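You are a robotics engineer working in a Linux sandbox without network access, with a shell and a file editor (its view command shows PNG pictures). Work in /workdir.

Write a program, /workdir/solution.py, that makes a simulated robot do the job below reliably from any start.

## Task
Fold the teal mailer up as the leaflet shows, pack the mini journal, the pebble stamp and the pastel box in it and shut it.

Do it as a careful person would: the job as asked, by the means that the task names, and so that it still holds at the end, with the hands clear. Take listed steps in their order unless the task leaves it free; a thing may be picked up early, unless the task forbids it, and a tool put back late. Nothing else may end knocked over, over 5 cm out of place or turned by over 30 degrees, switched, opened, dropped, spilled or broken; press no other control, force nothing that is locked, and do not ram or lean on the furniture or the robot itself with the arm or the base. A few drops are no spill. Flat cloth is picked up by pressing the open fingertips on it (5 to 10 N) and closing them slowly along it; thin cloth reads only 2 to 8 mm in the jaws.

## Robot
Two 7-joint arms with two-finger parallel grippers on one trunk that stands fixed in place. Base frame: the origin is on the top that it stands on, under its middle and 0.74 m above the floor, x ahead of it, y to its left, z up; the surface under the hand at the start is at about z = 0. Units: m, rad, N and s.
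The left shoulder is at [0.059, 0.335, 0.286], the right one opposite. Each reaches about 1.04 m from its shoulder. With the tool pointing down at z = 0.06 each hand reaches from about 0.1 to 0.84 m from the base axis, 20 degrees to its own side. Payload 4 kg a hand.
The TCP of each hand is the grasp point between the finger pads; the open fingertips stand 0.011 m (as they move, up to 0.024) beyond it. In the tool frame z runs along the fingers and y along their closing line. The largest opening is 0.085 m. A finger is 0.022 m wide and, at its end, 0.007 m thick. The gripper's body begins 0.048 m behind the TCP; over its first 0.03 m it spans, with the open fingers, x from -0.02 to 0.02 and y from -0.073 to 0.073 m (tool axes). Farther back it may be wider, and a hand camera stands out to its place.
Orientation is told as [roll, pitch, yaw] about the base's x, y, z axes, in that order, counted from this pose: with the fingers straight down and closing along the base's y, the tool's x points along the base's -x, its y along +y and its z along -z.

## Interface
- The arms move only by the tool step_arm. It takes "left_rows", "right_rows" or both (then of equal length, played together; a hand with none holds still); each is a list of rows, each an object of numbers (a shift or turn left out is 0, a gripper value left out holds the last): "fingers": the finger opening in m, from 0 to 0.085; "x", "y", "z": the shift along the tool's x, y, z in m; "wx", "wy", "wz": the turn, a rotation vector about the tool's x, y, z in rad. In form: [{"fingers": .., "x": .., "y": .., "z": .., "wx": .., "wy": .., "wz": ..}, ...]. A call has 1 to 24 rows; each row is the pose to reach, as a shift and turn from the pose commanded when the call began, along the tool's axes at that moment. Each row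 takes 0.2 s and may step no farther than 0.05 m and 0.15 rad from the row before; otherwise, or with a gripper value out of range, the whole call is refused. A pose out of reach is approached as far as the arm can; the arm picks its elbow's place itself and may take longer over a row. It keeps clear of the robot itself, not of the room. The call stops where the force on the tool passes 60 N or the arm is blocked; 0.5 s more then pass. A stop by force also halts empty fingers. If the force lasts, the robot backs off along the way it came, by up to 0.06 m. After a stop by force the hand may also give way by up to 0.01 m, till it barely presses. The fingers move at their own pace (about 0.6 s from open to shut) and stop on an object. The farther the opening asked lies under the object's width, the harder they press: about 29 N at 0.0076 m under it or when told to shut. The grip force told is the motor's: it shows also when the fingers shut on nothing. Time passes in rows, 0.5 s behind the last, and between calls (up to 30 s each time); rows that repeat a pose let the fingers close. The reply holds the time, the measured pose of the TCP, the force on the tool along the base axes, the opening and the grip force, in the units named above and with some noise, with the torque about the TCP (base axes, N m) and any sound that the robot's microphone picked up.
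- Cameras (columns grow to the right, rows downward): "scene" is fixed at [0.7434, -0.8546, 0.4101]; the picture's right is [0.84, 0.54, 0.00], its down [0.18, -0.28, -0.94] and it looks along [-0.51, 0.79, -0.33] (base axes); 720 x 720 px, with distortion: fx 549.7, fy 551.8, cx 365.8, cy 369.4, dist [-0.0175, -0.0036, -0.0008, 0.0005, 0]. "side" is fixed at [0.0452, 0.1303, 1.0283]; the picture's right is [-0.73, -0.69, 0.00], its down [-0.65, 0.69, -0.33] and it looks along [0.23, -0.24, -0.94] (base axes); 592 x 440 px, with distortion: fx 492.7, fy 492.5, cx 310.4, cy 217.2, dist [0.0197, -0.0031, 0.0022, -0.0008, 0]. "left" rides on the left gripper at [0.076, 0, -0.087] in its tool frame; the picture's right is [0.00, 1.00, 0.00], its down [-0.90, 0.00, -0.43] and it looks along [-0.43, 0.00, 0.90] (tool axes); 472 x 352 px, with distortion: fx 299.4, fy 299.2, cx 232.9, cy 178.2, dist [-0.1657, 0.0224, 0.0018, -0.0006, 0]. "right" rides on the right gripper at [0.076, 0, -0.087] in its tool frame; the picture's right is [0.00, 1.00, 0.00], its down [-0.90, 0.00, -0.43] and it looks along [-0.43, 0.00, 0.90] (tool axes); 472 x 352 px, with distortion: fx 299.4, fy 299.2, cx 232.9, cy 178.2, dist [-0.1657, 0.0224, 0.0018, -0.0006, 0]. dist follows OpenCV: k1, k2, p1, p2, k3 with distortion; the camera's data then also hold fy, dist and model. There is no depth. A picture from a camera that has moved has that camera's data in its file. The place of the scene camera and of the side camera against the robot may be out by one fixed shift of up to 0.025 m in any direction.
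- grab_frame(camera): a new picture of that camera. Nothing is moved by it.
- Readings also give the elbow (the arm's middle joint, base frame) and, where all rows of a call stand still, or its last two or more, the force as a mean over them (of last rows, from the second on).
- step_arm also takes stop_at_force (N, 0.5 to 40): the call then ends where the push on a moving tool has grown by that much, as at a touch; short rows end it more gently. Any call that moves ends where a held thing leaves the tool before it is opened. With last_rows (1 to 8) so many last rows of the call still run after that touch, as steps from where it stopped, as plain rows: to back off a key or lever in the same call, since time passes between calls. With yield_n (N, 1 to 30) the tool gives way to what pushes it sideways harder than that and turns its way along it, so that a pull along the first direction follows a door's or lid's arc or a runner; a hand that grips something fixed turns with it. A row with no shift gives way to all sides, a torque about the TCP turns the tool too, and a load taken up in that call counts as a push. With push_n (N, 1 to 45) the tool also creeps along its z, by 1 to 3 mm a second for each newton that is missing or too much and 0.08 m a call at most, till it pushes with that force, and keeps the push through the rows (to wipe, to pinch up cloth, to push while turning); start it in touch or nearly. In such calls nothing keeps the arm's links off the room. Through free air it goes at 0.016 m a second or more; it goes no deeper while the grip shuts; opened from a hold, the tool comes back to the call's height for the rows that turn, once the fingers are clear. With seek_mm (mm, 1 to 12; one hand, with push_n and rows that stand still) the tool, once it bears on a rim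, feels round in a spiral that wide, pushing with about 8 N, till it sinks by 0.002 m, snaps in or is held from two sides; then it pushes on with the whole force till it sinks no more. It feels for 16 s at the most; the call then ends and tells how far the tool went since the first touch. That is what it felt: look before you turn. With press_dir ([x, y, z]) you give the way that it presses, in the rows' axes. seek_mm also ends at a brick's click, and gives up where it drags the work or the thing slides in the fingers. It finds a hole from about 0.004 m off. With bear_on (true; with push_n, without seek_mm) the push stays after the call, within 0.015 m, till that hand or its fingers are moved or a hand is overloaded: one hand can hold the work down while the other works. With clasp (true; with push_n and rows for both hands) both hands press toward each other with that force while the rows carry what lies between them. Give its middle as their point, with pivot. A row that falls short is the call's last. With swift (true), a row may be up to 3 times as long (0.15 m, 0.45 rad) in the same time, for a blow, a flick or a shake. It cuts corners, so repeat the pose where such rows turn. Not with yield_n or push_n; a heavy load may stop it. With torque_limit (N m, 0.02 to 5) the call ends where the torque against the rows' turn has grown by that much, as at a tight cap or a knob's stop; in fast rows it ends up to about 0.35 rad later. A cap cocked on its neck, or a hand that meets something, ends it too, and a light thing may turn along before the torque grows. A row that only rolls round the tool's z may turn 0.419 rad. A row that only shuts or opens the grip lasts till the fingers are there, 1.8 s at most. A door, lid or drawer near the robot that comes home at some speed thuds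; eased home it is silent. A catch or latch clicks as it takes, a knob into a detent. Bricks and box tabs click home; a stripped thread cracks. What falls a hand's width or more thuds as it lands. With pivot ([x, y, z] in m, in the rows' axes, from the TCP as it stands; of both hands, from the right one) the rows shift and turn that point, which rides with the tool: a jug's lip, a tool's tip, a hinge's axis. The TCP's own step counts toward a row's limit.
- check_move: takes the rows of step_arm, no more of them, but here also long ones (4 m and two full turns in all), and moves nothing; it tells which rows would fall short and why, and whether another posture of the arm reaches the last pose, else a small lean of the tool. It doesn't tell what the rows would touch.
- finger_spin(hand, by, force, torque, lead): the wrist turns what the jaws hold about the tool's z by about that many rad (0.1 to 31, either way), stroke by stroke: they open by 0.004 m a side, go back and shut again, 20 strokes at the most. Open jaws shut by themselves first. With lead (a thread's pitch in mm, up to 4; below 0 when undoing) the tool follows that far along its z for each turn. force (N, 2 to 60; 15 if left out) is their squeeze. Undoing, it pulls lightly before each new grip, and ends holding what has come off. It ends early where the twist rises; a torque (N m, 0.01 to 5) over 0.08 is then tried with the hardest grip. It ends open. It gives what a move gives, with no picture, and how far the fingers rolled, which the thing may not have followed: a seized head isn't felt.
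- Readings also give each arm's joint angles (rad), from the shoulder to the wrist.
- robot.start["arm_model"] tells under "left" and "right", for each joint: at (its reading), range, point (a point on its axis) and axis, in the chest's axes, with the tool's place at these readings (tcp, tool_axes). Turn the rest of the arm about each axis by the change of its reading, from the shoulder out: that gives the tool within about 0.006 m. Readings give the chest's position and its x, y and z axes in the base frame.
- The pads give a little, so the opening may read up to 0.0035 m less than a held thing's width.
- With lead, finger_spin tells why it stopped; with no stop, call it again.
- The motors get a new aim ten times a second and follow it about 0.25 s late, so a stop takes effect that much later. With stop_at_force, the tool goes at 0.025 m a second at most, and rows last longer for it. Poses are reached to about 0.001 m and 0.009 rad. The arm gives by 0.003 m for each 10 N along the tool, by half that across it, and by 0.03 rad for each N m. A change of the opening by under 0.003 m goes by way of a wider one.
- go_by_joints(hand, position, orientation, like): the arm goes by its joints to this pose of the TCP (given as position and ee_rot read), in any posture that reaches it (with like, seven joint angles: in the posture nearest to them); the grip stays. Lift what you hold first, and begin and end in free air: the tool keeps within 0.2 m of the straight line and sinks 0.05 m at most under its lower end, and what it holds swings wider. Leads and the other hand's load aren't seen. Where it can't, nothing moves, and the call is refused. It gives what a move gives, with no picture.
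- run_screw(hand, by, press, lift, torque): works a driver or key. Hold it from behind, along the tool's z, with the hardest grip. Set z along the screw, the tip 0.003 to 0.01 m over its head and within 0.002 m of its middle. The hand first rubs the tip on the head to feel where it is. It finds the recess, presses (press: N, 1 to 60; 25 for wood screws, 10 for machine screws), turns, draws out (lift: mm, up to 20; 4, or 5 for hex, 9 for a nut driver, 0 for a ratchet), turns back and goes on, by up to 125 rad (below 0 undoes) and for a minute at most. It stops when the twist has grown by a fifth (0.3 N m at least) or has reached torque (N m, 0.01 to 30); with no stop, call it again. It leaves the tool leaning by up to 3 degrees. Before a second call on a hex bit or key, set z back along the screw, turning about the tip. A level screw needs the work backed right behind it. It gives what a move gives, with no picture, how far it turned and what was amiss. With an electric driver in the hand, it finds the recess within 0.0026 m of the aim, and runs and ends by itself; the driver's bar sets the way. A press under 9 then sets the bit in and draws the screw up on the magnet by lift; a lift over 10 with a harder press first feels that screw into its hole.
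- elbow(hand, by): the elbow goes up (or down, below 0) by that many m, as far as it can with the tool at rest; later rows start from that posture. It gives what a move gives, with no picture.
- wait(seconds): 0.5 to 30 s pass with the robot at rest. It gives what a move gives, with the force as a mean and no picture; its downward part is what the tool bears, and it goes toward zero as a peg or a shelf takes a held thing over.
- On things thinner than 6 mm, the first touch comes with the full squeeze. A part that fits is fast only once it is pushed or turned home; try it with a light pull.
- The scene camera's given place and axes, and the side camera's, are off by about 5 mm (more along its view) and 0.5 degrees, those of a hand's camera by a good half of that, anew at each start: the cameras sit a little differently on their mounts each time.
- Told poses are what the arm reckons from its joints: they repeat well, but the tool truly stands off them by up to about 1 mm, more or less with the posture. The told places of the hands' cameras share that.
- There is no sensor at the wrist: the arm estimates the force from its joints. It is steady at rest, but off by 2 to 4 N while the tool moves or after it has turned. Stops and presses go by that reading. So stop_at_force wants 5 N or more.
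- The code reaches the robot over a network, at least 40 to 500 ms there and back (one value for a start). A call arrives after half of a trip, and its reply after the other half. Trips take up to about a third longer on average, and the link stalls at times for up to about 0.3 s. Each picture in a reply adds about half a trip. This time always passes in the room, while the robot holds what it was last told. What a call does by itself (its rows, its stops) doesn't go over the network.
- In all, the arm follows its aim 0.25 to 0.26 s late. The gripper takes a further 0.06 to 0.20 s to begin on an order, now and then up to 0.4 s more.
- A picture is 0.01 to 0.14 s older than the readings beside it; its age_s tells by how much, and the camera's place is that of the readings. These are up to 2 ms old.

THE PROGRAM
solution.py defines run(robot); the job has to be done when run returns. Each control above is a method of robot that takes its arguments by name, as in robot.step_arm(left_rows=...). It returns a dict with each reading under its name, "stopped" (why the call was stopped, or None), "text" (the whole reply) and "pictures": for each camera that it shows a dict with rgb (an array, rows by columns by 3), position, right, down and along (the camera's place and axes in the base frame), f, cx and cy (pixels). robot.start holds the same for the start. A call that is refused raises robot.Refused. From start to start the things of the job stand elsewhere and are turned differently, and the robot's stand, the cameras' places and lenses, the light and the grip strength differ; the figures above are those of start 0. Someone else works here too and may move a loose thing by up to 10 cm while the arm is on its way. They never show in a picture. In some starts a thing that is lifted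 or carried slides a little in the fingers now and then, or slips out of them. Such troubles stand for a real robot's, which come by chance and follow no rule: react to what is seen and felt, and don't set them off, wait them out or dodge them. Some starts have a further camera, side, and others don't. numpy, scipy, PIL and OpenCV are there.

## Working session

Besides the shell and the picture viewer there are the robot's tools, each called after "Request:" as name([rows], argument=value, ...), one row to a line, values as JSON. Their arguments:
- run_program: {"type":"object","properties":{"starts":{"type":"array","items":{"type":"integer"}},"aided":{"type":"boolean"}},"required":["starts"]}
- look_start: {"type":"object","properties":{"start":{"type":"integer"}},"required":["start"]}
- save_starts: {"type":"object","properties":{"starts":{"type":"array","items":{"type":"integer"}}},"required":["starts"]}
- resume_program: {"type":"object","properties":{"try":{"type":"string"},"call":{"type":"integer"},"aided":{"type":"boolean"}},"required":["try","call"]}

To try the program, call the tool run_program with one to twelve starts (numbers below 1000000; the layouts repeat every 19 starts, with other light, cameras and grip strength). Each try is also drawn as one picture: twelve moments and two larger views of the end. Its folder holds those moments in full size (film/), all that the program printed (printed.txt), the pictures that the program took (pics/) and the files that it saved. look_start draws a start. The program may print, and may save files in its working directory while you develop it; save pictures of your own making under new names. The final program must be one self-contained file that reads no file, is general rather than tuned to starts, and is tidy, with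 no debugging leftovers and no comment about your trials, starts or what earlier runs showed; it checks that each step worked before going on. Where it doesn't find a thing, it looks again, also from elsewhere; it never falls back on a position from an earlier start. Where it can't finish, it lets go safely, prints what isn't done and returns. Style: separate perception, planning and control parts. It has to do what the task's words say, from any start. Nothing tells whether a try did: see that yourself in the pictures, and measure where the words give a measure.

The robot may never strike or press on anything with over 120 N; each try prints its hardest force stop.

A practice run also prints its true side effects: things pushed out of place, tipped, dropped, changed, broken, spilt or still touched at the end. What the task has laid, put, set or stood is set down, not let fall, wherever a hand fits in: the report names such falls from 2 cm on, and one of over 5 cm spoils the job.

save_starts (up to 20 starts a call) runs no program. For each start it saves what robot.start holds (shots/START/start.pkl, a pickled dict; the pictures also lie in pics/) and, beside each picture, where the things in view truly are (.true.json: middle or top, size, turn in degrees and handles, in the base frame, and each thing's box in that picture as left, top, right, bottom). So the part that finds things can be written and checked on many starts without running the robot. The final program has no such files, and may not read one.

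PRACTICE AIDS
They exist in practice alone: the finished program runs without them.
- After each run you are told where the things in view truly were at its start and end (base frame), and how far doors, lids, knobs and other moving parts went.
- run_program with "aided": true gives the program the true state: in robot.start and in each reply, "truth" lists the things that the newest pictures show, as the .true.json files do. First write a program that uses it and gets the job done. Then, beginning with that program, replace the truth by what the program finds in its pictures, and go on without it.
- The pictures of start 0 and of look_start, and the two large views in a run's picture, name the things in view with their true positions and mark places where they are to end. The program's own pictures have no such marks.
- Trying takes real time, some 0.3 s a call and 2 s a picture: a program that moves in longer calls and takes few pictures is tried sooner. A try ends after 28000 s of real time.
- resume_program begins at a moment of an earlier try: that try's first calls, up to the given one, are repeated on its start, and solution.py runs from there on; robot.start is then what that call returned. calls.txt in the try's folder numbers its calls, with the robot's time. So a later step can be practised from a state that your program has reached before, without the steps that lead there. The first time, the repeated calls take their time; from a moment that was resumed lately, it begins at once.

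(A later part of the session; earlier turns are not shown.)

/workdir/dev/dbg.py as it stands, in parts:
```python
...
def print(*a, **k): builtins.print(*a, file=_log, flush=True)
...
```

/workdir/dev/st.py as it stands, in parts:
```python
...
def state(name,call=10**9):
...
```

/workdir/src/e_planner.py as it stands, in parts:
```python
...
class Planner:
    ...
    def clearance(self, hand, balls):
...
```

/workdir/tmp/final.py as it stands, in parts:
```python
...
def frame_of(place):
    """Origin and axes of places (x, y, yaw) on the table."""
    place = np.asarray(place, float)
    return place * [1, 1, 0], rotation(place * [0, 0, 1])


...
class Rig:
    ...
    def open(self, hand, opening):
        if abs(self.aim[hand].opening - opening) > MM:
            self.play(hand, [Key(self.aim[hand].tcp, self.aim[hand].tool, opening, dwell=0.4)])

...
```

```bash
cd /workdir; cat > tmp/t3.py <<'E'
exec(open('/workdir/dev/st.py').read())
np.set_printoptions(suppress=True,linewidth=200)
L={'1891':(0.648,-0.155,-61),'1954':(0.663,-0.104,-39)}
for s in sys.argv[1:]:
    P,r=state('048_start'+s,150); x,y,a=L[s]; o,R=frame_of(np.array([x,y,np.radians(a)])); f=R[:,1]*np.sign(R[:,1]@P.room.axes[:,0])
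    pts=np.array([[o+a*R[:,0]+(.096+(-.055-.096)*t)*f+.265*t*Z for a in np.linspace(-.21,.21,11)] for t in np.linspace(1,0,6)])
    print(s); print((P.room.clearance(pts)*1000).round().astype(int))
E
export OMP_NUM_THREADS=1 OPENBLAS_NUM_THREADS=1; (timeout 100 python3 tmp/t3.py 1891 > tmp/a1.txt 2>&1 & timeout 100 python3 tmp/t3.py 1954 > tmp/a2.txt 2>&1; wait); cat tmp/a1.txt tmp/a2.txt; grep -n "REAL" dev/synth.py | cut -c1-500
```

```text
1891
[[ 10 -30 -30 -30 -30 -30 -30 -30 -30 -28  14]
 [-10 -46 -51 -51 -46 -51 -46 -46 -33 -22  14]
 [ 10 -28 -28 -30 -30 -28 -28 -28 -24 -14  14]
 [-10 -14 -20 -20 -14 -20 -14 -14 -20 -10  17]
 [ 10 -14 -10 -14 -10 -14 -14 -10 -10 -14  14]
 [ 20  10  14  14  10  10  14  20  10  10  30]]
1954
[[ 10 -30 -30 -30 -30 -30 -30 -30 -30 -30 -30]
 [-10 -30 -33 -37 -42 -44 -37 -37 -44 -37 -32]
 [-10 -22 -22 -22 -28 -24 -24 -24 -24 -24 -10]
 [-10 -10 -10 -14 -10 -14 -10 -20 -14 -10 -10]
 [-10 -10 -10 -20 -14 -10 -14 -14 -14 -14  10]
 [ 14  10  14  10  10  14  10  10  14  10  20]]
66:    return os.environ.get('REAL') and f and pickle.load(open(np.random.choice(f),'rb'))
```

```bash
cd /workdir; cat src/[a-z]_*.py > solution.py; awk 'length>120' solution.py; python3 - <<'E'
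import ast,re
s=open('solution.py').read(); t=ast.parse(s)
names={n.name for n in ast.walk(t) if isinstance(n,(ast.FunctionDef,ast.ClassDef))}|{x.id for n in t.body if isinstance(n,ast.Assign) for g in n.targets for x in ast.walk(g) if isinstance(x,ast.Name)}|{(a.asname or a.name) for n in t.body if isinstance(n,(ast.Import,ast.ImportFrom)) for a in n.names}
print('unused',[n for n in names if len(re.findall(r'\b'+n+r'\b',s))<2]); exec(s,{'__name__':'x'}) if 0 else None
E
python3 -c "import solution"; grep -n 'print(\|open(' solution.py | grep -v 'rig.open\|def open' | cut -c1-140; cp solution.py tmp/final_049.py
```

```text
unused ['run']
1203:def footprint(thing, place):
1211:    spans = sorted(tuple(footprint(thing, place)[:, 1]) for thing, place in packed.items())
1221:    behind = min(footprint(thing, place)[:, 1] * side) - FINGER_THICKNESS - 5
1235:    return np.abs(footprint(thing, place)[:, 1]).max() - PACKING_HALF_LENGTH
2145:                print(f"Attempt {attempt + 1} failed: {setback}")
2339:                    print(f"The push failed: {setback}")
2370:        print("The mailer is folded, packed and shut.")
2372:        print(f"Stopped ({trouble}). Not done: {', '.join(name for name, _ in parts)}.")
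```

Request:
run_program(starts=[2016,2036,2056,2076,2096,2116,2141,2161,2181,2202])

```text
start 2016: the program ran to its end; ended at 1834 s after 939 calls; force stops 0; side effects: none; picture: runs/049_start2016/film.png
truly, at the start (base frame, m): teal mailer middle [0.239, -0.412, 0.002], turned -48.0 degrees; mini journal middle [0.648, -0.654, 0.015], turned -170.0 degrees; teal mailer inside top [0.242, -0.409, 0.003], turned -48.0 degrees; pebble stamp middle [0.634, -0.549, 0.016], turned -179.0 degrees; pastel box middle [0.627, -0.451, 0.015], turned -171.0 degrees; teal mailer right inner wall middle [0.373, -0.558, 0.002], turned to 0.0 degrees (shut 90.0, open 0.0); teal mailer right wall top middle [0.35, -0.533, 0.002], turned to 0.0 degrees (shut 90.0, open 0.0); teal mailer right outer wall middle [0.326, -0.507, 0.002], turned to -0.0 degrees (shut 90.0, open 0.0); teal mailer right back ear middle [0.384, -0.441, 0.002], turned to 0.0 degrees (shut 90.0, open 0.0); teal mailer left lid wing middle [0.293, -0.212, 0.002], turned to 0.0 degrees (shut 90.0, open 0.0); teal mailer right front ear middle [0.256, -0.559, 0.002], turned to -0.0 degrees (shut 90.0, open 0.0); teal mailer tuck flap middle [0.428, -0.238, 0.002], turned to -0.0 degrees (shut 90.0, open 0.0); teal mailer right lid wing middle [0.442, -0.375, 0.002], turned to 0.0 degrees (shut 90.0, open 0.0); leaflet middle [0.638, -0.106, 0.133], turned -32.0 degrees; narrow walnut board middle [0.637, -0.559, 0.003], turned -174.0 degrees; teal mailer lid middle [0.367, -0.294, 0.002], turned to -0.0 degrees (shut 90.0, open 0.0)
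truly, at the end (base frame, m): teal mailer middle [0.291, -0.181, 0.002], turned -36.0 degrees; teal mailer right wall top middle [0.368, -0.236, 0.064], turned to 93.3 degrees (shut 90.0, open 0.0); teal mailer right lid wing middle [0.361, -0.23, 0.039], turned to 94.6 degrees (shut 90.0, open 0.0); teal mailer right front ear middle [0.35, -0.262, 0.032], turned to 89.5 degrees (shut 90.0, open 0.0); teal mailer right outer wall middle [0.371, -0.238, 0.033], turned to 89.6 degrees (shut 90.0, open 0.0); teal mailer right inner wall middle [0.365, -0.234, 0.033], turned to 86.1 degrees (shut 90.0, open 0.0); teal mailer lid middle [0.291, -0.181, 0.062], turned to 91.2 degrees (shut 90.0, open 0.0); teal mailer front wall middle [0.258, -0.227, 0.033], turned to 89.2 degrees (shut 90.0, open 0.0); teal mailer tuck flap middle [0.26, -0.225, 0.032], turned to 88.4 degrees (shut 90.0, open 0.0); teal mailer back wall middle [0.324, -0.135, 0.033], turned to 91.2 degrees (shut 90.0, open 0.0); teal mailer left wall top middle [0.214, -0.125, 0.064], turned to 91.2 degrees (shut 90.0, open 0.0); leaflet middle [0.638, -0.106, 0.133], turned -32.0 degrees; teal mailer left inner wall middle [0.217, -0.128, 0.033], turned to 88.1 degrees (shut 90.0, open 0.0); teal mailer left outer wall middle [0.211, -0.123, 0.033], turned to 89.6 degrees (shut 90.0, open 0.0)
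truly, parts that move: teal mailer right inner wall turns from 90 (shut) to 0 (open) degrees: 0 at the start, 0 to 100.8 on the way, 86.1 at the end; teal mailer right wall top turns from 90 (shut) to 0 (open) degrees: 0 at the start, -1.8 to 98.1 on the way, 93.3 at the end; teal mailer right outer wall turns from 90 (shut) to 0 (open) degrees: -0 at the start, -0.2 to 90.4 on the way, 89.6 at the end; teal mailer right back ear turns from 90 (shut) to 0 (open) degrees: 0 at the start, -77.7 to 153.3 on the way, 89.5 at the end; teal mailer left lid wing turns from 90 (shut) to 0 (open) degrees: 0 at the start, 0 to 152.6 on the way, 90.5 at the end; teal mailer right front ear turns from 90 (shut) to 0 (open) degrees: -0 at the start, -64 to 155.7 on the way, 89.5 at the end; teal mailer tuck flap turns from 90 (shut) to 0 (open) degrees: -0 at the start, -10.3 to 108.9 on the way, 88.4 at the end; teal mailer right lid wing turns from 90 (shut) to 0 (open) degrees: 0 at the start, 0 to 159.3 on the way, 94.6 at the end
The mailer is folded, packed and shut.

start 2036: the program ran to its end; ended at 1502 s after 774 calls; force stops 0; side effects: none; picture: runs/049_start2036/film.png
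truly, at the start (base frame, m): teal mailer middle [0.339, 0.326, 0.002], turned 92.0 degrees; mini journal middle [0.165, 0.582, 0.015], turned 159.0 degrees; teal mailer inside top [0.335, 0.326, 0.003], turned 92.0 degrees; pebble stamp middle [0.208, 0.679, 0.016], turned 150.0 degrees; pastel box middle [0.252, 0.767, 0.015], turned 158.0 degrees; teal mailer left inner wall middle [0.346, 0.127, 0.002], turned to 0.0 degrees (shut 90.0, open 0.0); narrow walnut board middle [0.205, 0.669, 0.003], turned 155.0 degrees; teal mailer left wall top middle [0.345, 0.162, 0.002], turned to 0.0 degrees (shut 90.0, open 0.0); teal mailer left outer wall middle [0.343, 0.197, 0.002], turned to -0.0 degrees (shut 90.0, open 0.0); teal mailer left front ear middle [0.43, 0.21, 0.002], turned to -0.0 degrees (shut 90.0, open 0.0); teal mailer left back ear middle [0.256, 0.204, 0.002], turned to 0.0 degrees (shut 90.0, open 0.0); teal mailer right lid wing middle [0.16, 0.431, 0.002], turned to 0.0 degrees (shut 90.0, open 0.0); teal mailer left lid wing middle [0.168, 0.21, 0.002], turned to 0.0 degrees (shut 90.0, open 0.0); teal mailer front wall middle [0.427, 0.329, 0.002], turned to 0.0 degrees (shut 90.0, open 0.0); teal mailer right back ear middle [0.248, 0.443, 0.002], turned to 0.0 degrees (shut 90.0, open 0.0)
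truly, at the end (base frame, m): teal mailer middle [0.329, 0.244, 0.002], turned -102.0 degrees; mini journal middle [0.165, 0.582, 0.015], turned 159.0 degrees; teal mailer inside top [0.333, 0.243, 0.003], turned -102.0 degrees; pebble stamp middle [0.208, 0.679, 0.016], turned 150.0 degrees; pastel box middle [0.252, 0.767, 0.015], turned 158.0 degrees; teal mailer tuck flap middle [0.471, 0.213, 0.172], turned to 16.4 degrees (shut 90.0, open 0.0); teal mailer left lid wing middle [0.447, 0.331, 0.106], turned to -0.4 degrees (shut 90.0, open 0.0); teal mailer lid middle [0.423, 0.224, 0.105], turned to -38.7 degrees (shut 90.0, open 0.0); teal mailer left inner wall middle [0.352, 0.35, 0.068], turned to 66.9 degrees (shut 90.0, open 0.0); teal mailer left wall top middle [0.358, 0.379, 0.054], turned to 42.0 degrees (shut 90.0, open 0.0); teal mailer left back ear middle [0.381, 0.33, 0.033], turned to 89.0 degrees (shut 90.0, open 0.0); teal mailer right lid wing middle [0.4, 0.116, 0.106], turned to 0.1 degrees (shut 90.0, open 0.0); teal mailer left outer wall middle [0.354, 0.359, 0.026], turned to 51.0 degrees (shut 90.0, open 0.0); teal mailer back wall middle [0.386, 0.232, 0.033], turned to 86.9 degrees (shut 90.0, open 0.0); teal mailer front wall middle [0.273, 0.256, 0.033], turned to 89.8 degrees (shut 90.0, open 0.0); teal mailer right back ear middle [0.341, 0.144, 0.033], turned to 89.4 degrees (shut 90.0, open 0.0)
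truly, parts that move: teal mailer left inner wall turns from 90 (shut) to 0 (open) degrees: 0 at the start, 0 to 111.5 on the way, 66.9 at the end; teal mailer left wall top turns from 90 (shut) to 0 (open) degrees: 0 at the start, -0.4 to 73.5 on the way, 42 at the end; teal mailer left outer wall turns from 90 (shut) to 0 (open) degrees: -0 at the start, -0.1 to 90.4 on the way, 51 at the end; teal mailer left front ear turns from 90 (shut) to 0 (open) degrees: -0 at the start, -71.9 to 154.3 on the way, 88.9 at the end; teal mailer left back ear turns from 90 (shut) to 0 (open) degrees: 0 at the start, -76.4 to 151.6 on the way, 89 at the end; teal mailer right lid wing turns from 90 (shut) to 0 (open) degrees: 0 at the start, 0 to 0.1 on the way, 0.1 at the end; teal mailer left lid wing turns from 90 (shut) to 0 (open) degrees: 0 at the start, -0.5 to 0.7 on the way, -0.4 at the end; teal mailer front wall turns from 90 (shut) to 0 (open) degrees: 0 at the start, 0 to 160.7 on the way, 89.8 at the end
Attempt 1 failed: couldn't roll the left inner wall
Attempt 2 failed: couldn't roll the left inner wall
Attempt 3 failed: couldn't roll the left inner wall
Attempt 4 failed: couldn't roll the left inner wall
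Attempt 5 failed: couldn't roll the left inner wall
Attempt 6 failed: couldn't roll the left inner wall
Stopped (too many failed attempts). Not done: fold it up, pack it, shut it.

start 2056: the program ran to its end; ended at 2003 s after 945 calls; force stops 1, the hardest at 60 N; side effects: none; picture: runs/049_start2056/film.png
truly, at the start (base frame, m): teal mailer middle [0.208, -0.259, 0.002], turned -35.0 degrees; mini journal middle [0.643, -0.475, 0.015], turned -81.0 degrees; teal mailer inside top [0.21, -0.256, 0.003], turned -35.0 degrees; pebble stamp middle [0.538, -0.487, 0.016], turned -90.0 degrees; pastel box middle [0.44, -0.491, 0.015], turned -82.0 degrees; leaflet middle [0.466, 0.074, 0.133], turned -43.0 degrees; teal mailer tuck flap middle [0.354, -0.048, 0.002], turned to -0.0 degrees (shut 90.0, open 0.0); teal mailer lid middle [0.307, -0.116, 0.002], turned to -0.0 degrees (shut 90.0, open 0.0); teal mailer right lid wing middle [0.398, -0.178, 0.002], turned to 0.0 degrees (shut 90.0, open 0.0); teal mailer left lid wing middle [0.216, -0.053, 0.002], turned to 0.0 degrees (shut 90.0, open 0.0); teal mailer back wall middle [0.258, -0.187, 0.002], turned to -0.0 degrees (shut 90.0, open 0.0); narrow walnut board middle [0.547, -0.484, 0.003], turned -85.0 degrees; teal mailer right back ear middle [0.356, -0.256, 0.002], turned to 0.0 degrees (shut 90.0, open 0.0); teal mailer left back ear middle [0.158, -0.12, 0.002], turned to 0.0 degrees (shut 90.0, open 0.0); teal mailer right inner wall middle [0.371, -0.373, 0.002], turned to 0.0 degrees (shut 90.0, open 0.0); teal mailer right wall top middle [0.343, -0.353, 0.002], turned to 0.0 degrees (shut 90.0, open 0.0)
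truly, at the end (base frame, m): teal mailer middle [0.409, -0.171, 0.002], turned 130.0 degrees; leaflet middle [0.466, 0.074, 0.133], turned -43.0 degrees; teal mailer left wall top middle [0.47, -0.244, 0.064], turned to 93.3 degrees (shut 90.0, open 0.0); teal mailer lid middle [0.406, -0.174, 0.062], turned to 94.9 degrees (shut 90.0, open 0.0); teal mailer left lid wing middle [0.461, -0.24, 0.039], turned to 92.4 degrees (shut 90.0, open 0.0); teal mailer left outer wall middle [0.472, -0.247, 0.033], turned to 89.6 degrees (shut 90.0, open 0.0); teal mailer left inner wall middle [0.468, -0.241, 0.033], turned to 86.0 degrees (shut 90.0, open 0.0); teal mailer back wall middle [0.365, -0.208, 0.033], turned to 87.5 degrees (shut 90.0, open 0.0); teal mailer right wall top middle [0.349, -0.098, 0.064], turned to 91.6 degrees (shut 90.0, open 0.0); teal mailer tuck flap middle [0.449, -0.138, 0.032], turned to 84.3 degrees (shut 90.0, open 0.0); teal mailer front wall middle [0.453, -0.135, 0.033], turned to 89.8 degrees (shut 90.0, open 0.0); teal mailer right lid wing middle [0.35, -0.107, 0.039], turned to 89.0 degrees (shut 90.0, open 0.0); teal mailer right inner wall middle [0.351, -0.101, 0.033], turned to 87.8 degrees (shut 90.0, open 0.0); teal mailer right outer wall middle [0.346, -0.095, 0.033], turned to 89.6 degrees (shut 90.0, open 0.0); narrow walnut board middle [0.547, -0.484, 0.003], turned -85.0 degrees
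truly, parts that move: teal mailer tuck flap turns from 90 (shut) to 0 (open) degrees: -0 at the start, -9.8 to 107.8 on the way, 84.3 at the end; teal mailer lid turns from 90 (shut) to 0 (open) degrees: -0 at the start, -70.1 to 95.1 on the way, 94.9 at the end; teal mailer right lid wing turns from 90 (shut) to 0 (open) degrees: 0 at the start, -1.5 to 153.8 on the way, 89 at the end; teal mailer left lid wing turns from 90 (shut) to 0 (open) degrees: 0 at the start, -0.9 to 155.6 on the way, 92.4 at the end; teal mailer back wall turns from 90 (shut) to 0 (open) degrees: -0 at the start, -0.1 to 160.4 on the way, 87.5 at the end; teal mailer right back ear turns from 90 (shut) to 0 (open) degrees: 0 at the start, -76.3 to 153.5 on the way, 89.5 at the end; teal mailer left back ear turns from 90 (shut) to 0 (open) degrees: 0 at the start, -76.3 to 153.6 on the way, 89.5 at the end; teal mailer right inner wall turns from 90 (shut) to 0 (open) degrees: 0 at the start, 0 to 100.4 on the way, 87.8 at the end
Attempt 1 failed: stopped in row 2 (left hand): the force on the tool passed its limit at 60 N (the readings are from after the stop); the commanded pose is now the measured one
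The mailer is folded, packed and shut.

start 2076: the program ran to its end; ended at 1534 s after 885 calls; force stops 0; side effects: none; picture: runs/049_start2076/film.png
truly, at the start (base frame, m): teal mailer middle [0.287, -0.229, 0.002], turned 89.0 degrees; mini journal middle [0.205, 0.297, 0.015], turned 39.0 degrees; teal mailer inside top [0.283, -0.229, 0.003], turned 89.0 degrees; pebble stamp middle [0.267, 0.211, 0.016], turned 30.0 degrees; pastel box middle [0.319, 0.128, 0.015], turned 38.0 degrees; teal mailer front wall middle [0.375, -0.231, 0.002], turned to 0.0 degrees (shut 90.0, open 0.0); teal mailer right front ear middle [0.377, -0.111, 0.002], turned to -0.0 degrees (shut 90.0, open 0.0); teal mailer left front ear middle [0.371, -0.351, 0.002], turned to -0.0 degrees (shut 90.0, open 0.0); narrow walnut board middle [0.26, 0.218, 0.003], turned 35.0 degrees; teal mailer right outer wall middle [0.29, -0.099, 0.002], turned to -0.0 degrees (shut 90.0, open 0.0); teal mailer right inner wall middle [0.292, -0.03, 0.002], turned to 0.0 degrees (shut 90.0, open 0.0); teal mailer right wall top middle [0.291, -0.064, 0.002], turned to 0.0 degrees (shut 90.0, open 0.0); teal mailer left outer wall middle [0.284, -0.359, 0.002], turned to -0.0 degrees (shut 90.0, open 0.0); teal mailer left wall top middle [0.283, -0.394, 0.002], turned to 0.0 degrees (shut 90.0, open 0.0); teal mailer back wall middle [0.199, -0.227, 0.002], turned to -0.0 degrees (shut 90.0, open 0.0); teal mailer left inner wall middle [0.282, -0.428, 0.002], turned to 0.0 degrees (shut 90.0, open 0.0)
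truly, at the end (base frame, m): teal mailer middle [0.369, -0.264, 0.002], turned 81.0 degrees; teal mailer left wall top middle [0.354, -0.358, 0.064], turned to 91.9 degrees (shut 90.0, open 0.0); teal mailer lid middle [0.369, -0.264, 0.062], turned to 91.2 degrees (shut 90.0, open 0.0); teal mailer left inner wall middle [0.354, -0.355, 0.033], turned to 87.4 degrees (shut 90.0, open 0.0); teal mailer front wall middle [0.425, -0.274, 0.033], turned to 89.2 degrees (shut 90.0, open 0.0); teal mailer left outer wall middle [0.353, -0.362, 0.033], turned to 89.6 degrees (shut 90.0, open 0.0); teal mailer tuck flap middle [0.422, -0.273, 0.032], turned to 88.4 degrees (shut 90.0, open 0.0); teal mailer right wall top middle [0.385, -0.17, 0.064], turned to 92.7 degrees (shut 90.0, open 0.0); teal mailer back wall middle [0.314, -0.255, 0.033], turned to 91.2 degrees (shut 90.0, open 0.0); teal mailer right lid wing middle [0.382, -0.179, 0.039], turned to 92.2 degrees (shut 90.0, open 0.0); teal mailer right inner wall middle [0.384, -0.174, 0.033], turned to 86.7 degrees (shut 90.0, open 0.0); teal mailer right outer wall middle [0.385, -0.167, 0.033], turned to 89.6 degrees (shut 90.0, open 0.0); narrow walnut board middle [0.26, 0.218, 0.003], turned 35.0 degrees
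truly, parts that move: teal mailer front wall turns from 90 (shut) to 0 (open) degrees: 0 at the start, 0 to 161.8 on the way, 89.2 at the end; teal mailer right front ear turns from 90 (shut) to 0 (open) degrees: -0 at the start, -75.7 to 155.4 on the way, 89.5 at the end; teal mailer left front ear turns from 90 (shut) to 0 (open) degrees: -0 at the start, -75.7 to 152.1 on the way, 89.5 at the end; teal mailer right outer wall turns from 90 (shut) to 0 (open) degrees: -0 at the start, -0.2 to 90.5 on the way, 89.6 at the end; teal mailer right inner wall turns from 90 (shut) to 0 (open) degrees: 0 at the start, 0 to 99.8 on the way, 86.7 at the end; teal mailer right wall top turns from 90 (shut) to 0 (open) degrees: 0 at the start, 0 to 100.6 on the way, 92.7 at the end; teal mailer left outer wall turns from 90 (shut) to 0 (open) degrees: -0 at the start, -0.1 to 90.4 on the way, 89.6 at the end; teal mailer left wall top turns from 90 (shut) to 0 (open) degrees: 0 at the start, -0.4 to 98.9 on the way, 91.9 at the end
The mailer is folded, packed and shut.

start 2096: the program ran to its end; ended at 2070 s after 1010 calls; force stops 1, the hardest at 60 N; side effects: none; picture: runs/049_start2096/film.png
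truly, at the start (base frame, m): teal mailer middle [0.212, -0.277, 0.002], turned -27.0 degrees; mini journal middle [0.529, -0.32, 0.015], turned -8.0 degrees; teal mailer inside top [0.214, -0.273, 0.003], turned -27.0 degrees; pebble stamp middle [0.508, -0.424, 0.016], turned -17.0 degrees; pastel box middle [0.484, -0.519, 0.015], turned -9.0 degrees; leaflet middle [0.461, 0.083, 0.133], turned -46.0 degrees; teal mailer tuck flap middle [0.33, -0.048, 0.002], turned to -0.0 degrees (shut 90.0, open 0.0); teal mailer lid middle [0.292, -0.122, 0.002], turned to -0.0 degrees (shut 90.0, open 0.0); teal mailer right lid wing middle [0.391, -0.172, 0.002], turned to 0.0 degrees (shut 90.0, open 0.0); teal mailer left lid wing middle [0.195, -0.071, 0.002], turned to 0.0 degrees (shut 90.0, open 0.0); teal mailer back wall middle [0.253, -0.199, 0.002], turned to -0.0 degrees (shut 90.0, open 0.0); teal mailer right front ear middle [0.279, -0.409, 0.002], turned to -0.0 degrees (shut 90.0, open 0.0); teal mailer right back ear middle [0.359, -0.255, 0.002], turned to 0.0 degrees (shut 90.0, open 0.0); teal mailer right inner wall middle [0.389, -0.368, 0.002], turned to 0.0 degrees (shut 90.0, open 0.0); teal mailer right wall top middle [0.359, -0.353, 0.002], turned to 0.0 degrees (shut 90.0, open 0.0); narrow walnut board middle [0.509, -0.414, 0.003], turned -12.0 degrees
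truly, at the end (base frame, m): teal mailer middle [0.357, -0.263, 0.002], turned 82.0 degrees; leaflet middle [0.461, 0.083, 0.133], turned -46.0 degrees; teal mailer left wall top middle [0.344, -0.358, 0.064], turned to 92.1 degrees (shut 90.0, open 0.0); teal mailer lid middle [0.357, -0.263, 0.062], turned to 91.2 degrees (shut 90.0, open 0.0); teal mailer left lid wing middle [0.345, -0.348, 0.039], turned to 93.1 degrees (shut 90.0, open 0.0); teal mailer front wall middle [0.414, -0.271, 0.033], turned to 89.2 degrees (shut 90.0, open 0.0); teal mailer tuck flap middle [0.411, -0.271, 0.032], turned to 88.4 degrees (shut 90.0, open 0.0); teal mailer left inner wall middle [0.345, -0.354, 0.033], turned to 87.2 degrees (shut 90.0, open 0.0); teal mailer left outer wall middle [0.344, -0.361, 0.033], turned to 89.6 degrees (shut 90.0, open 0.0); teal mailer right wall top middle [0.37, -0.169, 0.064], turned to 92.4 degrees (shut 90.0, open 0.0); teal mailer back wall middle [0.302, -0.256, 0.033], turned to 91.2 degrees (shut 90.0, open 0.0); teal mailer right lid wing middle [0.368, -0.178, 0.039], turned to 91.4 degrees (shut 90.0, open 0.0); teal mailer right inner wall middle [0.37, -0.173, 0.033], turned to 87.0 degrees (shut 90.0, open 0.0); teal mailer right outer wall middle [0.371, -0.166, 0.033], turned to 89.6 degrees (shut 90.0, open 0.0); narrow walnut board middle [0.509, -0.414, 0.003], turned -12.0 degrees
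truly, parts that move: teal mailer tuck flap turns from 90 (shut) to 0 (open) degrees: -0 at the start, -9.2 to 111.8 on the way, 88.4 at the end; teal mailer lid turns from 90 (shut) to 0 (open) degrees: -0 at the start, -69.9 to 91.2 on the way, 91.2 at the end; teal mailer right lid wing turns from 90 (shut) to 0 (open) degrees: 0 at the start, 0 to 154.1 on the way, 91.4 at the end; teal mailer left lid wing turns from 90 (shut) to 0 (open) degrees: 0 at the start, -0.8 to 157.1 on the way, 93.1 at the end; teal mailer back wall turns from 90 (shut) to 0 (open) degrees: -0 at the start, -0.1 to 159.9 on the way, 91.2 at the end; teal mailer right front ear turns from 90 (shut) to 0 (open) degrees: -0 at the start, -71.7 to 151.5 on the way, 89.5 at the end; teal mailer right back ear turns from 90 (shut) to 0 (open) degrees: 0 at the start, -74.5 to 152.9 on the way, 89.5 at the end; teal mailer right inner wall turns from 90 (shut) to 0 (open) degrees: 0 at the start, 0 to 100 on the way, 87 at the end
Attempt 1 failed: stopped in row 10 (left hand): the force on the tool passed its limit at 60 N (the readings are from after the stop); the commanded pose is now the measured one
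The mailer is folded, packed and shut.

start 2116: the program ran to its end; ended at 1938 s after 941 calls; force stops 0; side effects: none; picture: runs/049_start2116/film.png
truly, at the start (base frame, m): teal mailer middle [0.256, -0.434, 0.002], turned -27.0 degrees; mini journal middle [0.58, -0.495, 0.015], turned 102.0 degrees; teal mailer inside top [0.257, -0.431, 0.003], turned -27.0 degrees; pebble stamp middle [0.685, -0.478, 0.016], turned 93.0 degrees; pastel box middle [0.782, -0.468, 0.015], turned 101.0 degrees; leaflet middle [0.57, -0.063, 0.133], turned -54.0 degrees; teal mailer right inner wall middle [0.433, -0.526, 0.002], turned to 0.0 degrees (shut 90.0, open 0.0); teal mailer right front ear middle [0.323, -0.566, 0.002], turned to -0.0 degrees (shut 90.0, open 0.0); teal mailer right wall top middle [0.402, -0.51, 0.002], turned to 0.0 degrees (shut 90.0, open 0.0); teal mailer right outer wall middle [0.371, -0.494, 0.002], turned to -0.0 degrees (shut 90.0, open 0.0); teal mailer right back ear middle [0.402, -0.412, 0.002], turned to 0.0 degrees (shut 90.0, open 0.0); teal mailer front wall middle [0.215, -0.512, 0.002], turned to 0.0 degrees (shut 90.0, open 0.0); teal mailer tuck flap middle [0.373, -0.206, 0.002], turned to -0.0 degrees (shut 90.0, open 0.0); narrow walnut board middle [0.675, -0.482, 0.003], turned 98.0 degrees; teal mailer right lid wing middle [0.434, -0.33, 0.002], turned to 0.0 degrees (shut 90.0, open 0.0); teal mailer back wall middle [0.296, -0.356, 0.002], turned to -0.0 degrees (shut 90.0, open 0.0)
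truly, at the end (base frame, m): teal mailer middle [0.414, -0.26, 0.002], turned 125.0 degrees; teal mailer left wall top middle [0.469, -0.337, 0.064], turned to 93.1 degrees (shut 90.0, open 0.0); teal mailer lid middle [0.413, -0.26, 0.062], turned to 91.5 degrees (shut 90.0, open 0.0); teal mailer left lid wing middle [0.463, -0.331, 0.039], turned to 90.5 degrees (shut 90.0, open 0.0); teal mailer back wall middle [0.368, -0.292, 0.033], turned to 90.9 degrees (shut 90.0, open 0.0); teal mailer left inner wall middle [0.467, -0.334, 0.033], turned to 86.3 degrees (shut 90.0, open 0.0); teal mailer left outer wall middle [0.471, -0.34, 0.033], turned to 89.6 degrees (shut 90.0, open 0.0); teal mailer right wall top middle [0.359, -0.182, 0.064], turned to 91.0 degrees (shut 90.0, open 0.0); teal mailer front wall middle [0.46, -0.227, 0.033], turned to 89.5 degrees (shut 90.0, open 0.0); teal mailer tuck flap middle [0.458, -0.229, 0.032], turned to 88.1 degrees (shut 90.0, open 0.0); teal mailer right lid wing middle [0.363, -0.19, 0.039], turned to 90.4 degrees (shut 90.0, open 0.0); teal mailer right inner wall middle [0.361, -0.185, 0.033], turned to 88.3 degrees (shut 90.0, open 0.0); teal mailer right outer wall middle [0.357, -0.179, 0.033], turned to 89.6 degrees (shut 90.0, open 0.0); leaflet middle [0.57, -0.063, 0.133], turned -54.0 degrees
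truly, parts that move: teal mailer right inner wall turns from 90 (shut) to 0 (open) degrees: 0 at the start, 0 to 102.6 on the way, 88.3 at the end; teal mailer right front ear turns from 90 (shut) to 0 (open) degrees: -0 at the start, -68.1 to 153.6 on the way, 89.5 at the end; teal mailer right wall top turns from 90 (shut) to 0 (open) degrees: 0 at the start, -2.7 to 95.1 on the way, 91 at the end; teal mailer right outer wall turns from 90 (shut) to 0 (open) degrees: -0 at the start, -0.1 to 90.7 on the way, 89.6 at the end; teal mailer right back ear turns from 90 (shut) to 0 (open) degrees: 0 at the start, -72.4 to 149.7 on the way, 89.5 at the end; teal mailer front wall turns from 90 (shut) to 0 (open) degrees: 0 at the start, 0 to 159.4 on the way, 89.5 at the end; teal mailer tuck flap turns from 90 (shut) to 0 (open) degrees: -0 at the start, -8.9 to 107.4 on the way, 88.1 at the end; teal mailer right lid wing turns from 90 (shut) to 0 (open) degrees: 0 at the start, 0 to 154.3 on the way, 90.4 at the end
The mailer is folded, packed and shut.

start 2141: the program ran to its end; ended at 1587 s after 875 calls; force stops 0; side effects: none; picture: runs/049_start2141/film.png
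truly, at the start (base frame, m): teal mailer middle [0.272, -0.194, 0.002], turned 63.0 degrees; mini journal middle [0.021, 0.157, 0.015], turned 108.0 degrees; teal mailer inside top [0.269, -0.192, 0.003], turned 63.0 degrees; pebble stamp middle [0.124, 0.185, 0.016], turned 99.0 degrees; pastel box middle [0.22, 0.206, 0.015], turned 107.0 degrees; teal mailer right front ear middle [0.404, -0.126, 0.002], turned to -0.0 degrees (shut 90.0, open 0.0); teal mailer front wall middle [0.351, -0.233, 0.002], turned to 0.0 degrees (shut 90.0, open 0.0); teal mailer right inner wall middle [0.362, -0.016, 0.002], turned to 0.0 degrees (shut 90.0, open 0.0); teal mailer right wall top middle [0.347, -0.047, 0.002], turned to 0.0 degrees (shut 90.0, open 0.0); teal mailer right outer wall middle [0.331, -0.078, 0.002], turned to -0.0 degrees (shut 90.0, open 0.0); teal mailer left front ear middle [0.295, -0.34, 0.002], turned to -0.0 degrees (shut 90.0, open 0.0); teal mailer right back ear middle [0.249, -0.048, 0.002], turned to 0.0 degrees (shut 90.0, open 0.0); teal mailer right lid wing middle [0.166, -0.016, 0.002], turned to 0.0 degrees (shut 90.0, open 0.0); teal mailer back wall middle [0.194, -0.154, 0.002], turned to -0.0 degrees (shut 90.0, open 0.0); teal mailer left outer wall middle [0.214, -0.31, 0.002], turned to -0.0 degrees (shut 90.0, open 0.0); narrow walnut board middle [0.114, 0.181, 0.003], turned 104.0 degrees
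truly, at the end (base frame, m): teal mailer middle [0.367, -0.273, 0.002], turned 79.0 degrees; teal mailer left wall top middle [0.349, -0.366, 0.064], turned to 91.1 degrees (shut 90.0, open 0.0); teal mailer lid middle [0.367, -0.273, 0.062], turned to 91.2 degrees (shut 90.0, open 0.0); teal mailer front wall middle [0.423, -0.283, 0.033], turned to 89.2 degrees (shut 90.0, open 0.0); teal mailer tuck flap middle [0.42, -0.283, 0.032], turned to 88.4 degrees (shut 90.0, open 0.0); teal mailer right wall top middle [0.385, -0.179, 0.064], turned to 92.5 degrees (shut 90.0, open 0.0); teal mailer left inner wall middle [0.35, -0.362, 0.033], turned to 88.2 degrees (shut 90.0, open 0.0); teal mailer left outer wall middle [0.349, -0.369, 0.033], turned to 89.6 degrees (shut 90.0, open 0.0); teal mailer back wall middle [0.312, -0.262, 0.033], turned to 91.2 degrees (shut 90.0, open 0.0); teal mailer right lid wing middle [0.382, -0.189, 0.039], turned to 93.9 degrees (shut 90.0, open 0.0); teal mailer right inner wall middle [0.384, -0.183, 0.033], turned to 86.8 degrees (shut 90.0, open 0.0); teal mailer right outer wall middle [0.386, -0.176, 0.033], turned to 89.6 degrees (shut 90.0, open 0.0)
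truly, parts that move: teal mailer right front ear turns from 90 (shut) to 0 (open) degrees: -0 at the start, -74 to 158.5 on the way, 89.5 at the end; teal mailer front wall turns from 90 (shut) to 0 (open) degrees: 0 at the start, 0 to 161.3 on the way, 89.2 at the end; teal mailer right inner wall turns from 90 (shut) to 0 (open) degrees: 0 at the start, 0 to 102.7 on the way, 86.8 at the end; teal mailer right wall top turns from 90 (shut) to 0 (open) degrees: 0 at the start, -1.4 to 99.3 on the way, 92.5 at the end; teal mailer right outer wall turns from 90 (shut) to 0 (open) degrees: -0 at the start, -0.2 to 90.5 on the way, 89.6 at the end; teal mailer left front ear turns from 90 (shut) to 0 (open) degrees: -0 at the start, -74 to 155.7 on the way, 89.5 at the end; teal mailer right back ear turns from 90 (shut) to 0 (open) degrees: 0 at the start, -76.1 to 150.9 on the way, 89.5 at the end; teal mailer right lid wing turns from 90 (shut) to 0 (open) degrees: 0 at the start, -0.9 to 158.6 on the way, 93.9 at the end
The mailer is folded, packed and shut.

start 2161: the program ran to its end; ended at 2051 s after 913 calls; force stops 1, the hardest at 60 N; side effects: none; picture: runs/049_start2161/film.png
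truly, at the start (base frame, m): teal mailer middle [0.456, 0.138, 0.002], turned 48.0 degrees; mini journal middle [0.784, 0.46, 0.015], turned -111.0 degrees; teal mailer inside top [0.453, 0.141, 0.003], turned 48.0 degrees; pebble stamp middle [0.687, 0.502, 0.016], turned -120.0 degrees; pastel box middle [0.599, 0.546, 0.015], turned -112.0 degrees; teal mailer left outer wall middle [0.37, 0.041, 0.002], turned to -0.0 degrees (shut 90.0, open 0.0); teal mailer left wall top middle [0.347, 0.015, 0.002], turned to 0.0 degrees (shut 90.0, open 0.0); teal mailer left back ear middle [0.312, 0.106, 0.002], turned to 0.0 degrees (shut 90.0, open 0.0); teal mailer left inner wall middle [0.324, -0.011, 0.002], turned to 0.0 degrees (shut 90.0, open 0.0); teal mailer left front ear middle [0.441, -0.009, 0.002], turned to -0.0 degrees (shut 90.0, open 0.0); teal mailer right lid wing middle [0.399, 0.337, 0.002], turned to 0.0 degrees (shut 90.0, open 0.0); teal mailer back wall middle [0.39, 0.197, 0.002], turned to -0.0 degrees (shut 90.0, open 0.0); leaflet middle [0.213, 0.62, 0.133], turned 44.0 degrees; teal mailer front wall middle [0.522, 0.08, 0.002], turned to 0.0 degrees (shut 90.0, open 0.0); teal mailer left lid wing middle [0.252, 0.172, 0.002], turned to 0.0 degrees (shut 90.0, open 0.0); teal mailer right back ear middle [0.471, 0.285, 0.002], turned to 0.0 degrees (shut 90.0, open 0.0)
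truly, at the end (base frame, m): teal mailer middle [0.469, 0.169, 0.002], turned 47.0 degrees; teal mailer right wall top middle [0.534, 0.238, 0.064], turned to 93.4 degrees (shut 90.0, open 0.0); teal mailer lid middle [0.469, 0.169, 0.062], turned to 91.2 degrees (shut 90.0, open 0.0); teal mailer back wall middle [0.428, 0.207, 0.033], turned to 91.2 degrees (shut 90.0, open 0.0); teal mailer right lid wing middle [0.528, 0.233, 0.039], turned to 89.2 degrees (shut 90.0, open 0.0); teal mailer right outer wall middle [0.536, 0.241, 0.033], turned to 89.6 degrees (shut 90.0, open 0.0); teal mailer left wall top middle [0.404, 0.1, 0.064], turned to 91.2 degrees (shut 90.0, open 0.0); teal mailer tuck flap middle [0.508, 0.132, 0.032], turned to 88.4 degrees (shut 90.0, open 0.0); teal mailer front wall middle [0.51, 0.13, 0.033], turned to 89.2 degrees (shut 90.0, open 0.0); teal mailer left inner wall middle [0.406, 0.102, 0.033], turned to 88.1 degrees (shut 90.0, open 0.0); teal mailer left outer wall middle [0.401, 0.097, 0.033], turned to 89.6 degrees (shut 90.0, open 0.0); leaflet middle [0.213, 0.62, 0.133], turned 44.0 degrees
truly, parts that move: teal mailer left outer wall turns from 90 (shut) to 0 (open) degrees: -0 at the start, -0.1 to 90.5 on the way, 89.6 at the end; teal mailer left wall top turns from 90 (shut) to 0 (open) degrees: 0 at the start, -0.3 to 99 on the way, 91.2 at the end; teal mailer left back ear turns from 90 (shut) to 0 (open) degrees: 0 at the start, -77.6 to 153 on the way, 89.5 at the end; teal mailer left inner wall turns from 90 (shut) to 0 (open) degrees: 0 at the start, -0.1 to 99.7 on the way, 88.1 at the end; teal mailer left front ear turns from 90 (shut) to 0 (open) degrees: -0 at the start, -69.8 to 152.8 on the way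, 89.5 at the end; teal mailer right lid wing turns from 90 (shut) to 0 (open) degrees: 0 at the start, 0 to 157.9 on the way, 89.2 at the end; teal mailer back wall turns from 90 (shut) to 0 (open) degrees: -0 at the start, -0.2 to 160.8 on the way, 91.2 at the end; teal mailer front wall turns from 90 (shut) to 0 (open) degrees: 0 at the start, 0 to 160 on the way, 89.2 at the end
Attempt 1 failed: stopped in row 9 (right hand): the force on the tool passed its limit at 60 N (the readings are from after the stop); the commanded pose is now the measured one
Attempt 1 failed: the mini journal isn't in the hand
The mailer is folded, packed and shut.

start 2181: the program ran to its end; ended at 1252 s after 680 calls; force stops 0; side effects: none; picture: runs/049_start2181/film.png
truly, at the start (base frame, m): teal mailer middle [0.383, 0.242, 0.002], turned 62.0 degrees; mini journal middle [0.384, 0.523, 0.015], turned -121.0 degrees; teal mailer inside top [0.38, 0.243, 0.003], turned 62.0 degrees; pebble stamp middle [0.297, 0.583, 0.016], turned -130.0 degrees; pastel box middle [0.219, 0.643, 0.015], turned -122.0 degrees; narrow walnut board middle [0.306, 0.579, 0.003], turned -125.0 degrees; teal mailer left front ear middle [0.404, 0.095, 0.002], turned to -0.0 degrees (shut 90.0, open 0.0); teal mailer left wall top middle [0.306, 0.096, 0.002], turned to 0.0 degrees (shut 90.0, open 0.0); teal mailer left inner wall middle [0.29, 0.066, 0.002], turned to 0.0 degrees (shut 90.0, open 0.0); teal mailer left outer wall middle [0.322, 0.127, 0.002], turned to -0.0 degrees (shut 90.0, open 0.0); teal mailer right inner wall middle [0.477, 0.417, 0.002], turned to 0.0 degrees (shut 90.0, open 0.0); teal mailer right lid wing middle [0.28, 0.421, 0.002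], turned to 0.0 degrees (shut 90.0, open 0.0); teal mailer right back ear middle [0.363, 0.388, 0.002], turned to 0.0 degrees (shut 90.0, open 0.0); teal mailer right wall top middle [0.46, 0.387, 0.002], turned to 0.0 degrees (shut 90.0, open 0.0); teal mailer front wall middle [0.461, 0.2, 0.002], turned to 0.0 degrees (shut 90.0, open 0.0); teal mailer left back ear middle [0.25, 0.176, 0.002], turned to 0.0 degrees (shut 90.0, open 0.0)
truly, at the end (base frame, m): teal mailer middle [0.421, 0.18, 0.002], turned 94.0 degrees; mini journal middle [0.384, 0.523, 0.015], turned -121.0 degrees; teal mailer inside top [0.417, 0.18, 0.003], turned 94.0 degrees; pebble stamp middle [0.297, 0.583, 0.016], turned -130.0 degrees; pastel box middle [0.219, 0.643, 0.015], turned -122.0 degrees; teal mailer right lid wing middle [0.321, 0.284, 0.107], turned to 0.1 degrees (shut 90.0, open 0.0); teal mailer tuck flap middle [0.282, 0.171, 0.174], turned to 16.7 degrees (shut 90.0, open 0.0); teal mailer lid middle [0.328, 0.174, 0.107], turned to -38.7 degrees (shut 90.0, open 0.0); teal mailer right front ear middle [0.448, 0.277, 0.033], turned to 90.9 degrees (shut 90.0, open 0.0); teal mailer right back ear middle [0.383, 0.273, 0.032], turned to 89.3 degrees (shut 90.0, open 0.0); teal mailer right wall top middle [0.411, 0.345, 0.002], turned to 0.0 degrees (shut 90.0, open 0.0); teal mailer right outer wall middle [0.413, 0.31, 0.002], turned to 0.0 degrees (shut 90.0, open 0.0); teal mailer right inner wall middle [0.408, 0.379, 0.002], turned to -0.0 degrees (shut 90.0, open 0.0); teal mailer back wall middle [0.364, 0.176, 0.033], turned to 88.6 degrees (shut 90.0, open 0.0); teal mailer front wall middle [0.479, 0.184, 0.033], turned to 86.8 degrees (shut 90.0,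 open 0.0); teal mailer left lid wing middle [0.335, 0.064, 0.107], turned to -0.6 degrees (shut 90.0, open 0.0)
truly, parts that move: teal mailer left front ear turns from 90 (shut) to 0 (open) degrees: -0 at the start, -52.3 to 154.1 on the way, 91.6 at the end; teal mailer left wall top turns from 90 (shut) to 0 (open) degrees: 0 at the start, -1.1 to 75.3 on the way, 41.1 at the end; teal mailer left inner wall turns from 90 (shut) to 0 (open) degrees: 0 at the start, 0 to 110 on the way, 66.6 at the end; teal mailer left outer wall turns from 90 (shut) to 0 (open) degrees: -0 at the start, -0.2 to 90.6 on the way, 51.3 at the end; teal mailer right inner wall turns from 90 (shut) to 0 (open) degrees: 0 at the start, 0 to 0 on the way, -0 at the end; teal mailer right lid wing turns from 90 (shut) to 0 (open) degrees: 0 at the start, 0 to 0.1 on the way, 0.1 at the end; teal mailer right back ear turns from 90 (shut) to 0 (open) degrees: 0 at the start, -76.2 to 152.8 on the way, 89.3 at the end; teal mailer right wall top turns from 90 (shut) to 0 (open) degrees: 0 at the start, 0 to 0 on the way, 0 at the end
Attempt 1 failed: couldn't roll the left inner wall
Attempt 2 failed: couldn't roll the left inner wall
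Attempt 3 failed: couldn't roll the left inner wall
Attempt 4 failed: couldn't roll the left inner wall
Attempt 5 failed: couldn't roll the left inner wall
Attempt 6 failed: couldn't roll the left inner wall
Stopped (too many failed attempts). Not done: fold it up, pack it, shut it.

start 2202: the program ran to its end; ended at 1615 s after 852 calls; force stops 0; side effects: none; picture: runs/049_start2202/film.png
truly, at the start (base frame, m): teal mailer middle [0.345, -0.194, 0.002], turned 85.0 degrees; mini journal middle [0.374, 0.113, 0.015], turned -161.0 degrees; teal mailer inside top [0.341, -0.193, 0.003], turned 85.0 degrees; pebble stamp middle [0.345, 0.215, 0.016], turned -170.0 degrees; pastel box middle [0.323, 0.311, 0.015], turned -162.0 degrees; teal mailer right front ear middle [0.441, -0.081, 0.002], turned to -0.0 degrees (shut 90.0, open 0.0); teal mailer front wall middle [0.432, -0.201, 0.002], turned to 0.0 degrees (shut 90.0, open 0.0); narrow walnut board middle [0.349, 0.206, 0.003], turned -165.0 degrees; teal mailer right outer wall middle [0.356, -0.064, 0.002], turned to -0.0 degrees (shut 90.0, open 0.0); teal mailer left front ear middle [0.421, -0.32, 0.002], turned to -0.0 degrees (shut 90.0, open 0.0); teal mailer right wall top middle [0.359, -0.029, 0.002], turned to 0.0 degrees (shut 90.0, open 0.0); teal mailer right inner wall middle [0.361, 0.005, 0.002], turned to 0.0 degrees (shut 90.0, open 0.0); teal mailer left outer wall middle [0.334, -0.323, 0.002], turned to -0.0 degrees (shut 90.0, open 0.0); teal mailer right back ear middle [0.268, -0.067, 0.002], turned to 0.0 degrees (shut 90.0, open 0.0); teal mailer back wall middle [0.257, -0.187, 0.002], turned to -0.0 degrees (shut 90.0, open 0.0); teal mailer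 left wall top middle [0.331, -0.358, 0.002], turned to 0.0 degrees (shut 90.0, open 0.0)
truly, at the end (base frame, m): teal mailer left wall top middle [0.365, -0.339, 0.064], turned to 91.6 degrees (shut 90.0, open 0.0); teal mailer lid middle [0.379, -0.245, 0.062], turned to 91.2 degrees (shut 90.0, open 0.0); teal mailer left inner wall middle [0.366, -0.336, 0.033], turned to 87.7 degrees (shut 90.0, open 0.0); teal mailer left outer wall middle [0.364, -0.343, 0.033], turned to 89.6 degrees (shut 90.0, open 0.0); teal mailer front wall middle [0.436, -0.254, 0.033], turned to 89.2 degrees (shut 90.0, open 0.0); teal mailer tuck flap middle [0.433, -0.253, 0.032], turned to 88.4 degrees (shut 90.0, open 0.0); teal mailer right wall top middle [0.394, -0.151, 0.064], turned to 92.5 degrees (shut 90.0, open 0.0); teal mailer back wall middle [0.324, -0.237, 0.033], turned to 91.2 degrees (shut 90.0, open 0.0); teal mailer right lid wing middle [0.392, -0.16, 0.039], turned to 92.9 degrees (shut 90.0, open 0.0); teal mailer right inner wall middle [0.393, -0.155, 0.033], turned to 86.8 degrees (shut 90.0, open 0.0); teal mailer right outer wall middle [0.394, -0.148, 0.033], turned to 89.6 degrees (shut 90.0, open 0.0); narrow walnut board middle [0.349, 0.206, 0.003], turned -165.0 degrees
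truly, parts that move: teal mailer right front ear turns from 90 (shut) to 0 (open) degrees: -0 at the start, -72.7 to 156.4 on the way, 89.5 at the end; teal mailer front wall turns from 90 (shut) to 0 (open) degrees: 0 at the start, 0 to 160.9 on the way, 89.2 at the end; teal mailer right outer wall turns from 90 (shut) to 0 (open) degrees: -0 at the start, -0.2 to 90.5 on the way, 89.6 at the end; teal mailer left front ear turns from 90 (shut) to 0 (open) degrees: -0 at the start, -72.7 to 154.1 on the way, 89.5 at the end; teal mailer right wall top turns from 90 (shut) to 0 (open) degrees: 0 at the start, -2.3 to 99 on the way, 92.5 at the end; teal mailer right inner wall turns from 90 (shut) to 0 (open) degrees: 0 at the start, 0 to 99 on the way, 86.8 at the end; teal mailer left outer wall turns from 90 (shut) to 0 (open) degrees: -0 at the start, -0.1 to 90.4 on the way, 89.6 at the end; teal mailer right back ear turns from 90 (shut) to 0 (open) degrees: 0 at the start, -75.9 to 153.9 on the way, 89.5 at the end
The mailer is folded, packed and shut.
```

```bash
cd /workdir; for d in runs/049*; do echo "== $d"; cut -c1-170 $d/printed.txt; done; ls runs/049_start2016/pics | tail -8
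```

```text
== runs/049_start2016
The mailer is folded, packed and shut.
== runs/049_start2036
Attempt 1 failed: couldn't roll the left inner wall
Attempt 2 failed: couldn't roll the left inner wall
Attempt 3 failed: couldn't roll the left inner wall
Attempt 4 failed: couldn't roll the left inner wall
Attempt 5 failed: couldn't roll the left inner wall
Attempt 6 failed: couldn't roll the left inner wall
Stopped (too many failed attempts). Not done: fold it up, pack it, shut it.
== runs/049_start2056
Attempt 1 failed: stopped in row 2 (left hand): the force on the tool passed its limit at 60 N (the readings are from after the stop); the commanded pose is now the measu
The mailer is folded, packed and shut.
== runs/049_start2076
The mailer is folded, packed and shut.
== runs/049_start2096
Attempt 1 failed: stopped in row 10 (left hand): the force on the tool passed its limit at 60 N (the readings are from after the stop); the commanded pose is now the meas
The mailer is folded, packed and shut.
== runs/049_start2116
The mailer is folded, packed and shut.
== runs/049_start2141
The mailer is folded, packed and shut.
== runs/049_start2161
Attempt 1 failed: stopped in row 9 (right hand): the force on the tool passed its limit at 60 N (the readings are from after the stop); the commanded pose is now the meas
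Attempt 1 failed: the mini journal isn't in the hand
The mailer is folded, packed and shut.
== runs/049_start2181
Attempt 1 failed: couldn't roll the left inner wall
Attempt 2 failed: couldn't roll the left inner wall
Attempt 3 failed: couldn't roll the left inner wall
Attempt 4 failed: couldn't roll the left inner wall
Attempt 5 failed: couldn't roll the left inner wall
Attempt 6 failed: couldn't roll the left inner wall
Stopped (too many failed attempts). Not done: fold it up, pack it, shut it.
== runs/049_start2202
The mailer is folded, packed and shut.
960_scene.json
960_scene.png
961_side.json
961_side.png
962_left.json
962_left.png
963_right.json
963_right.png
```

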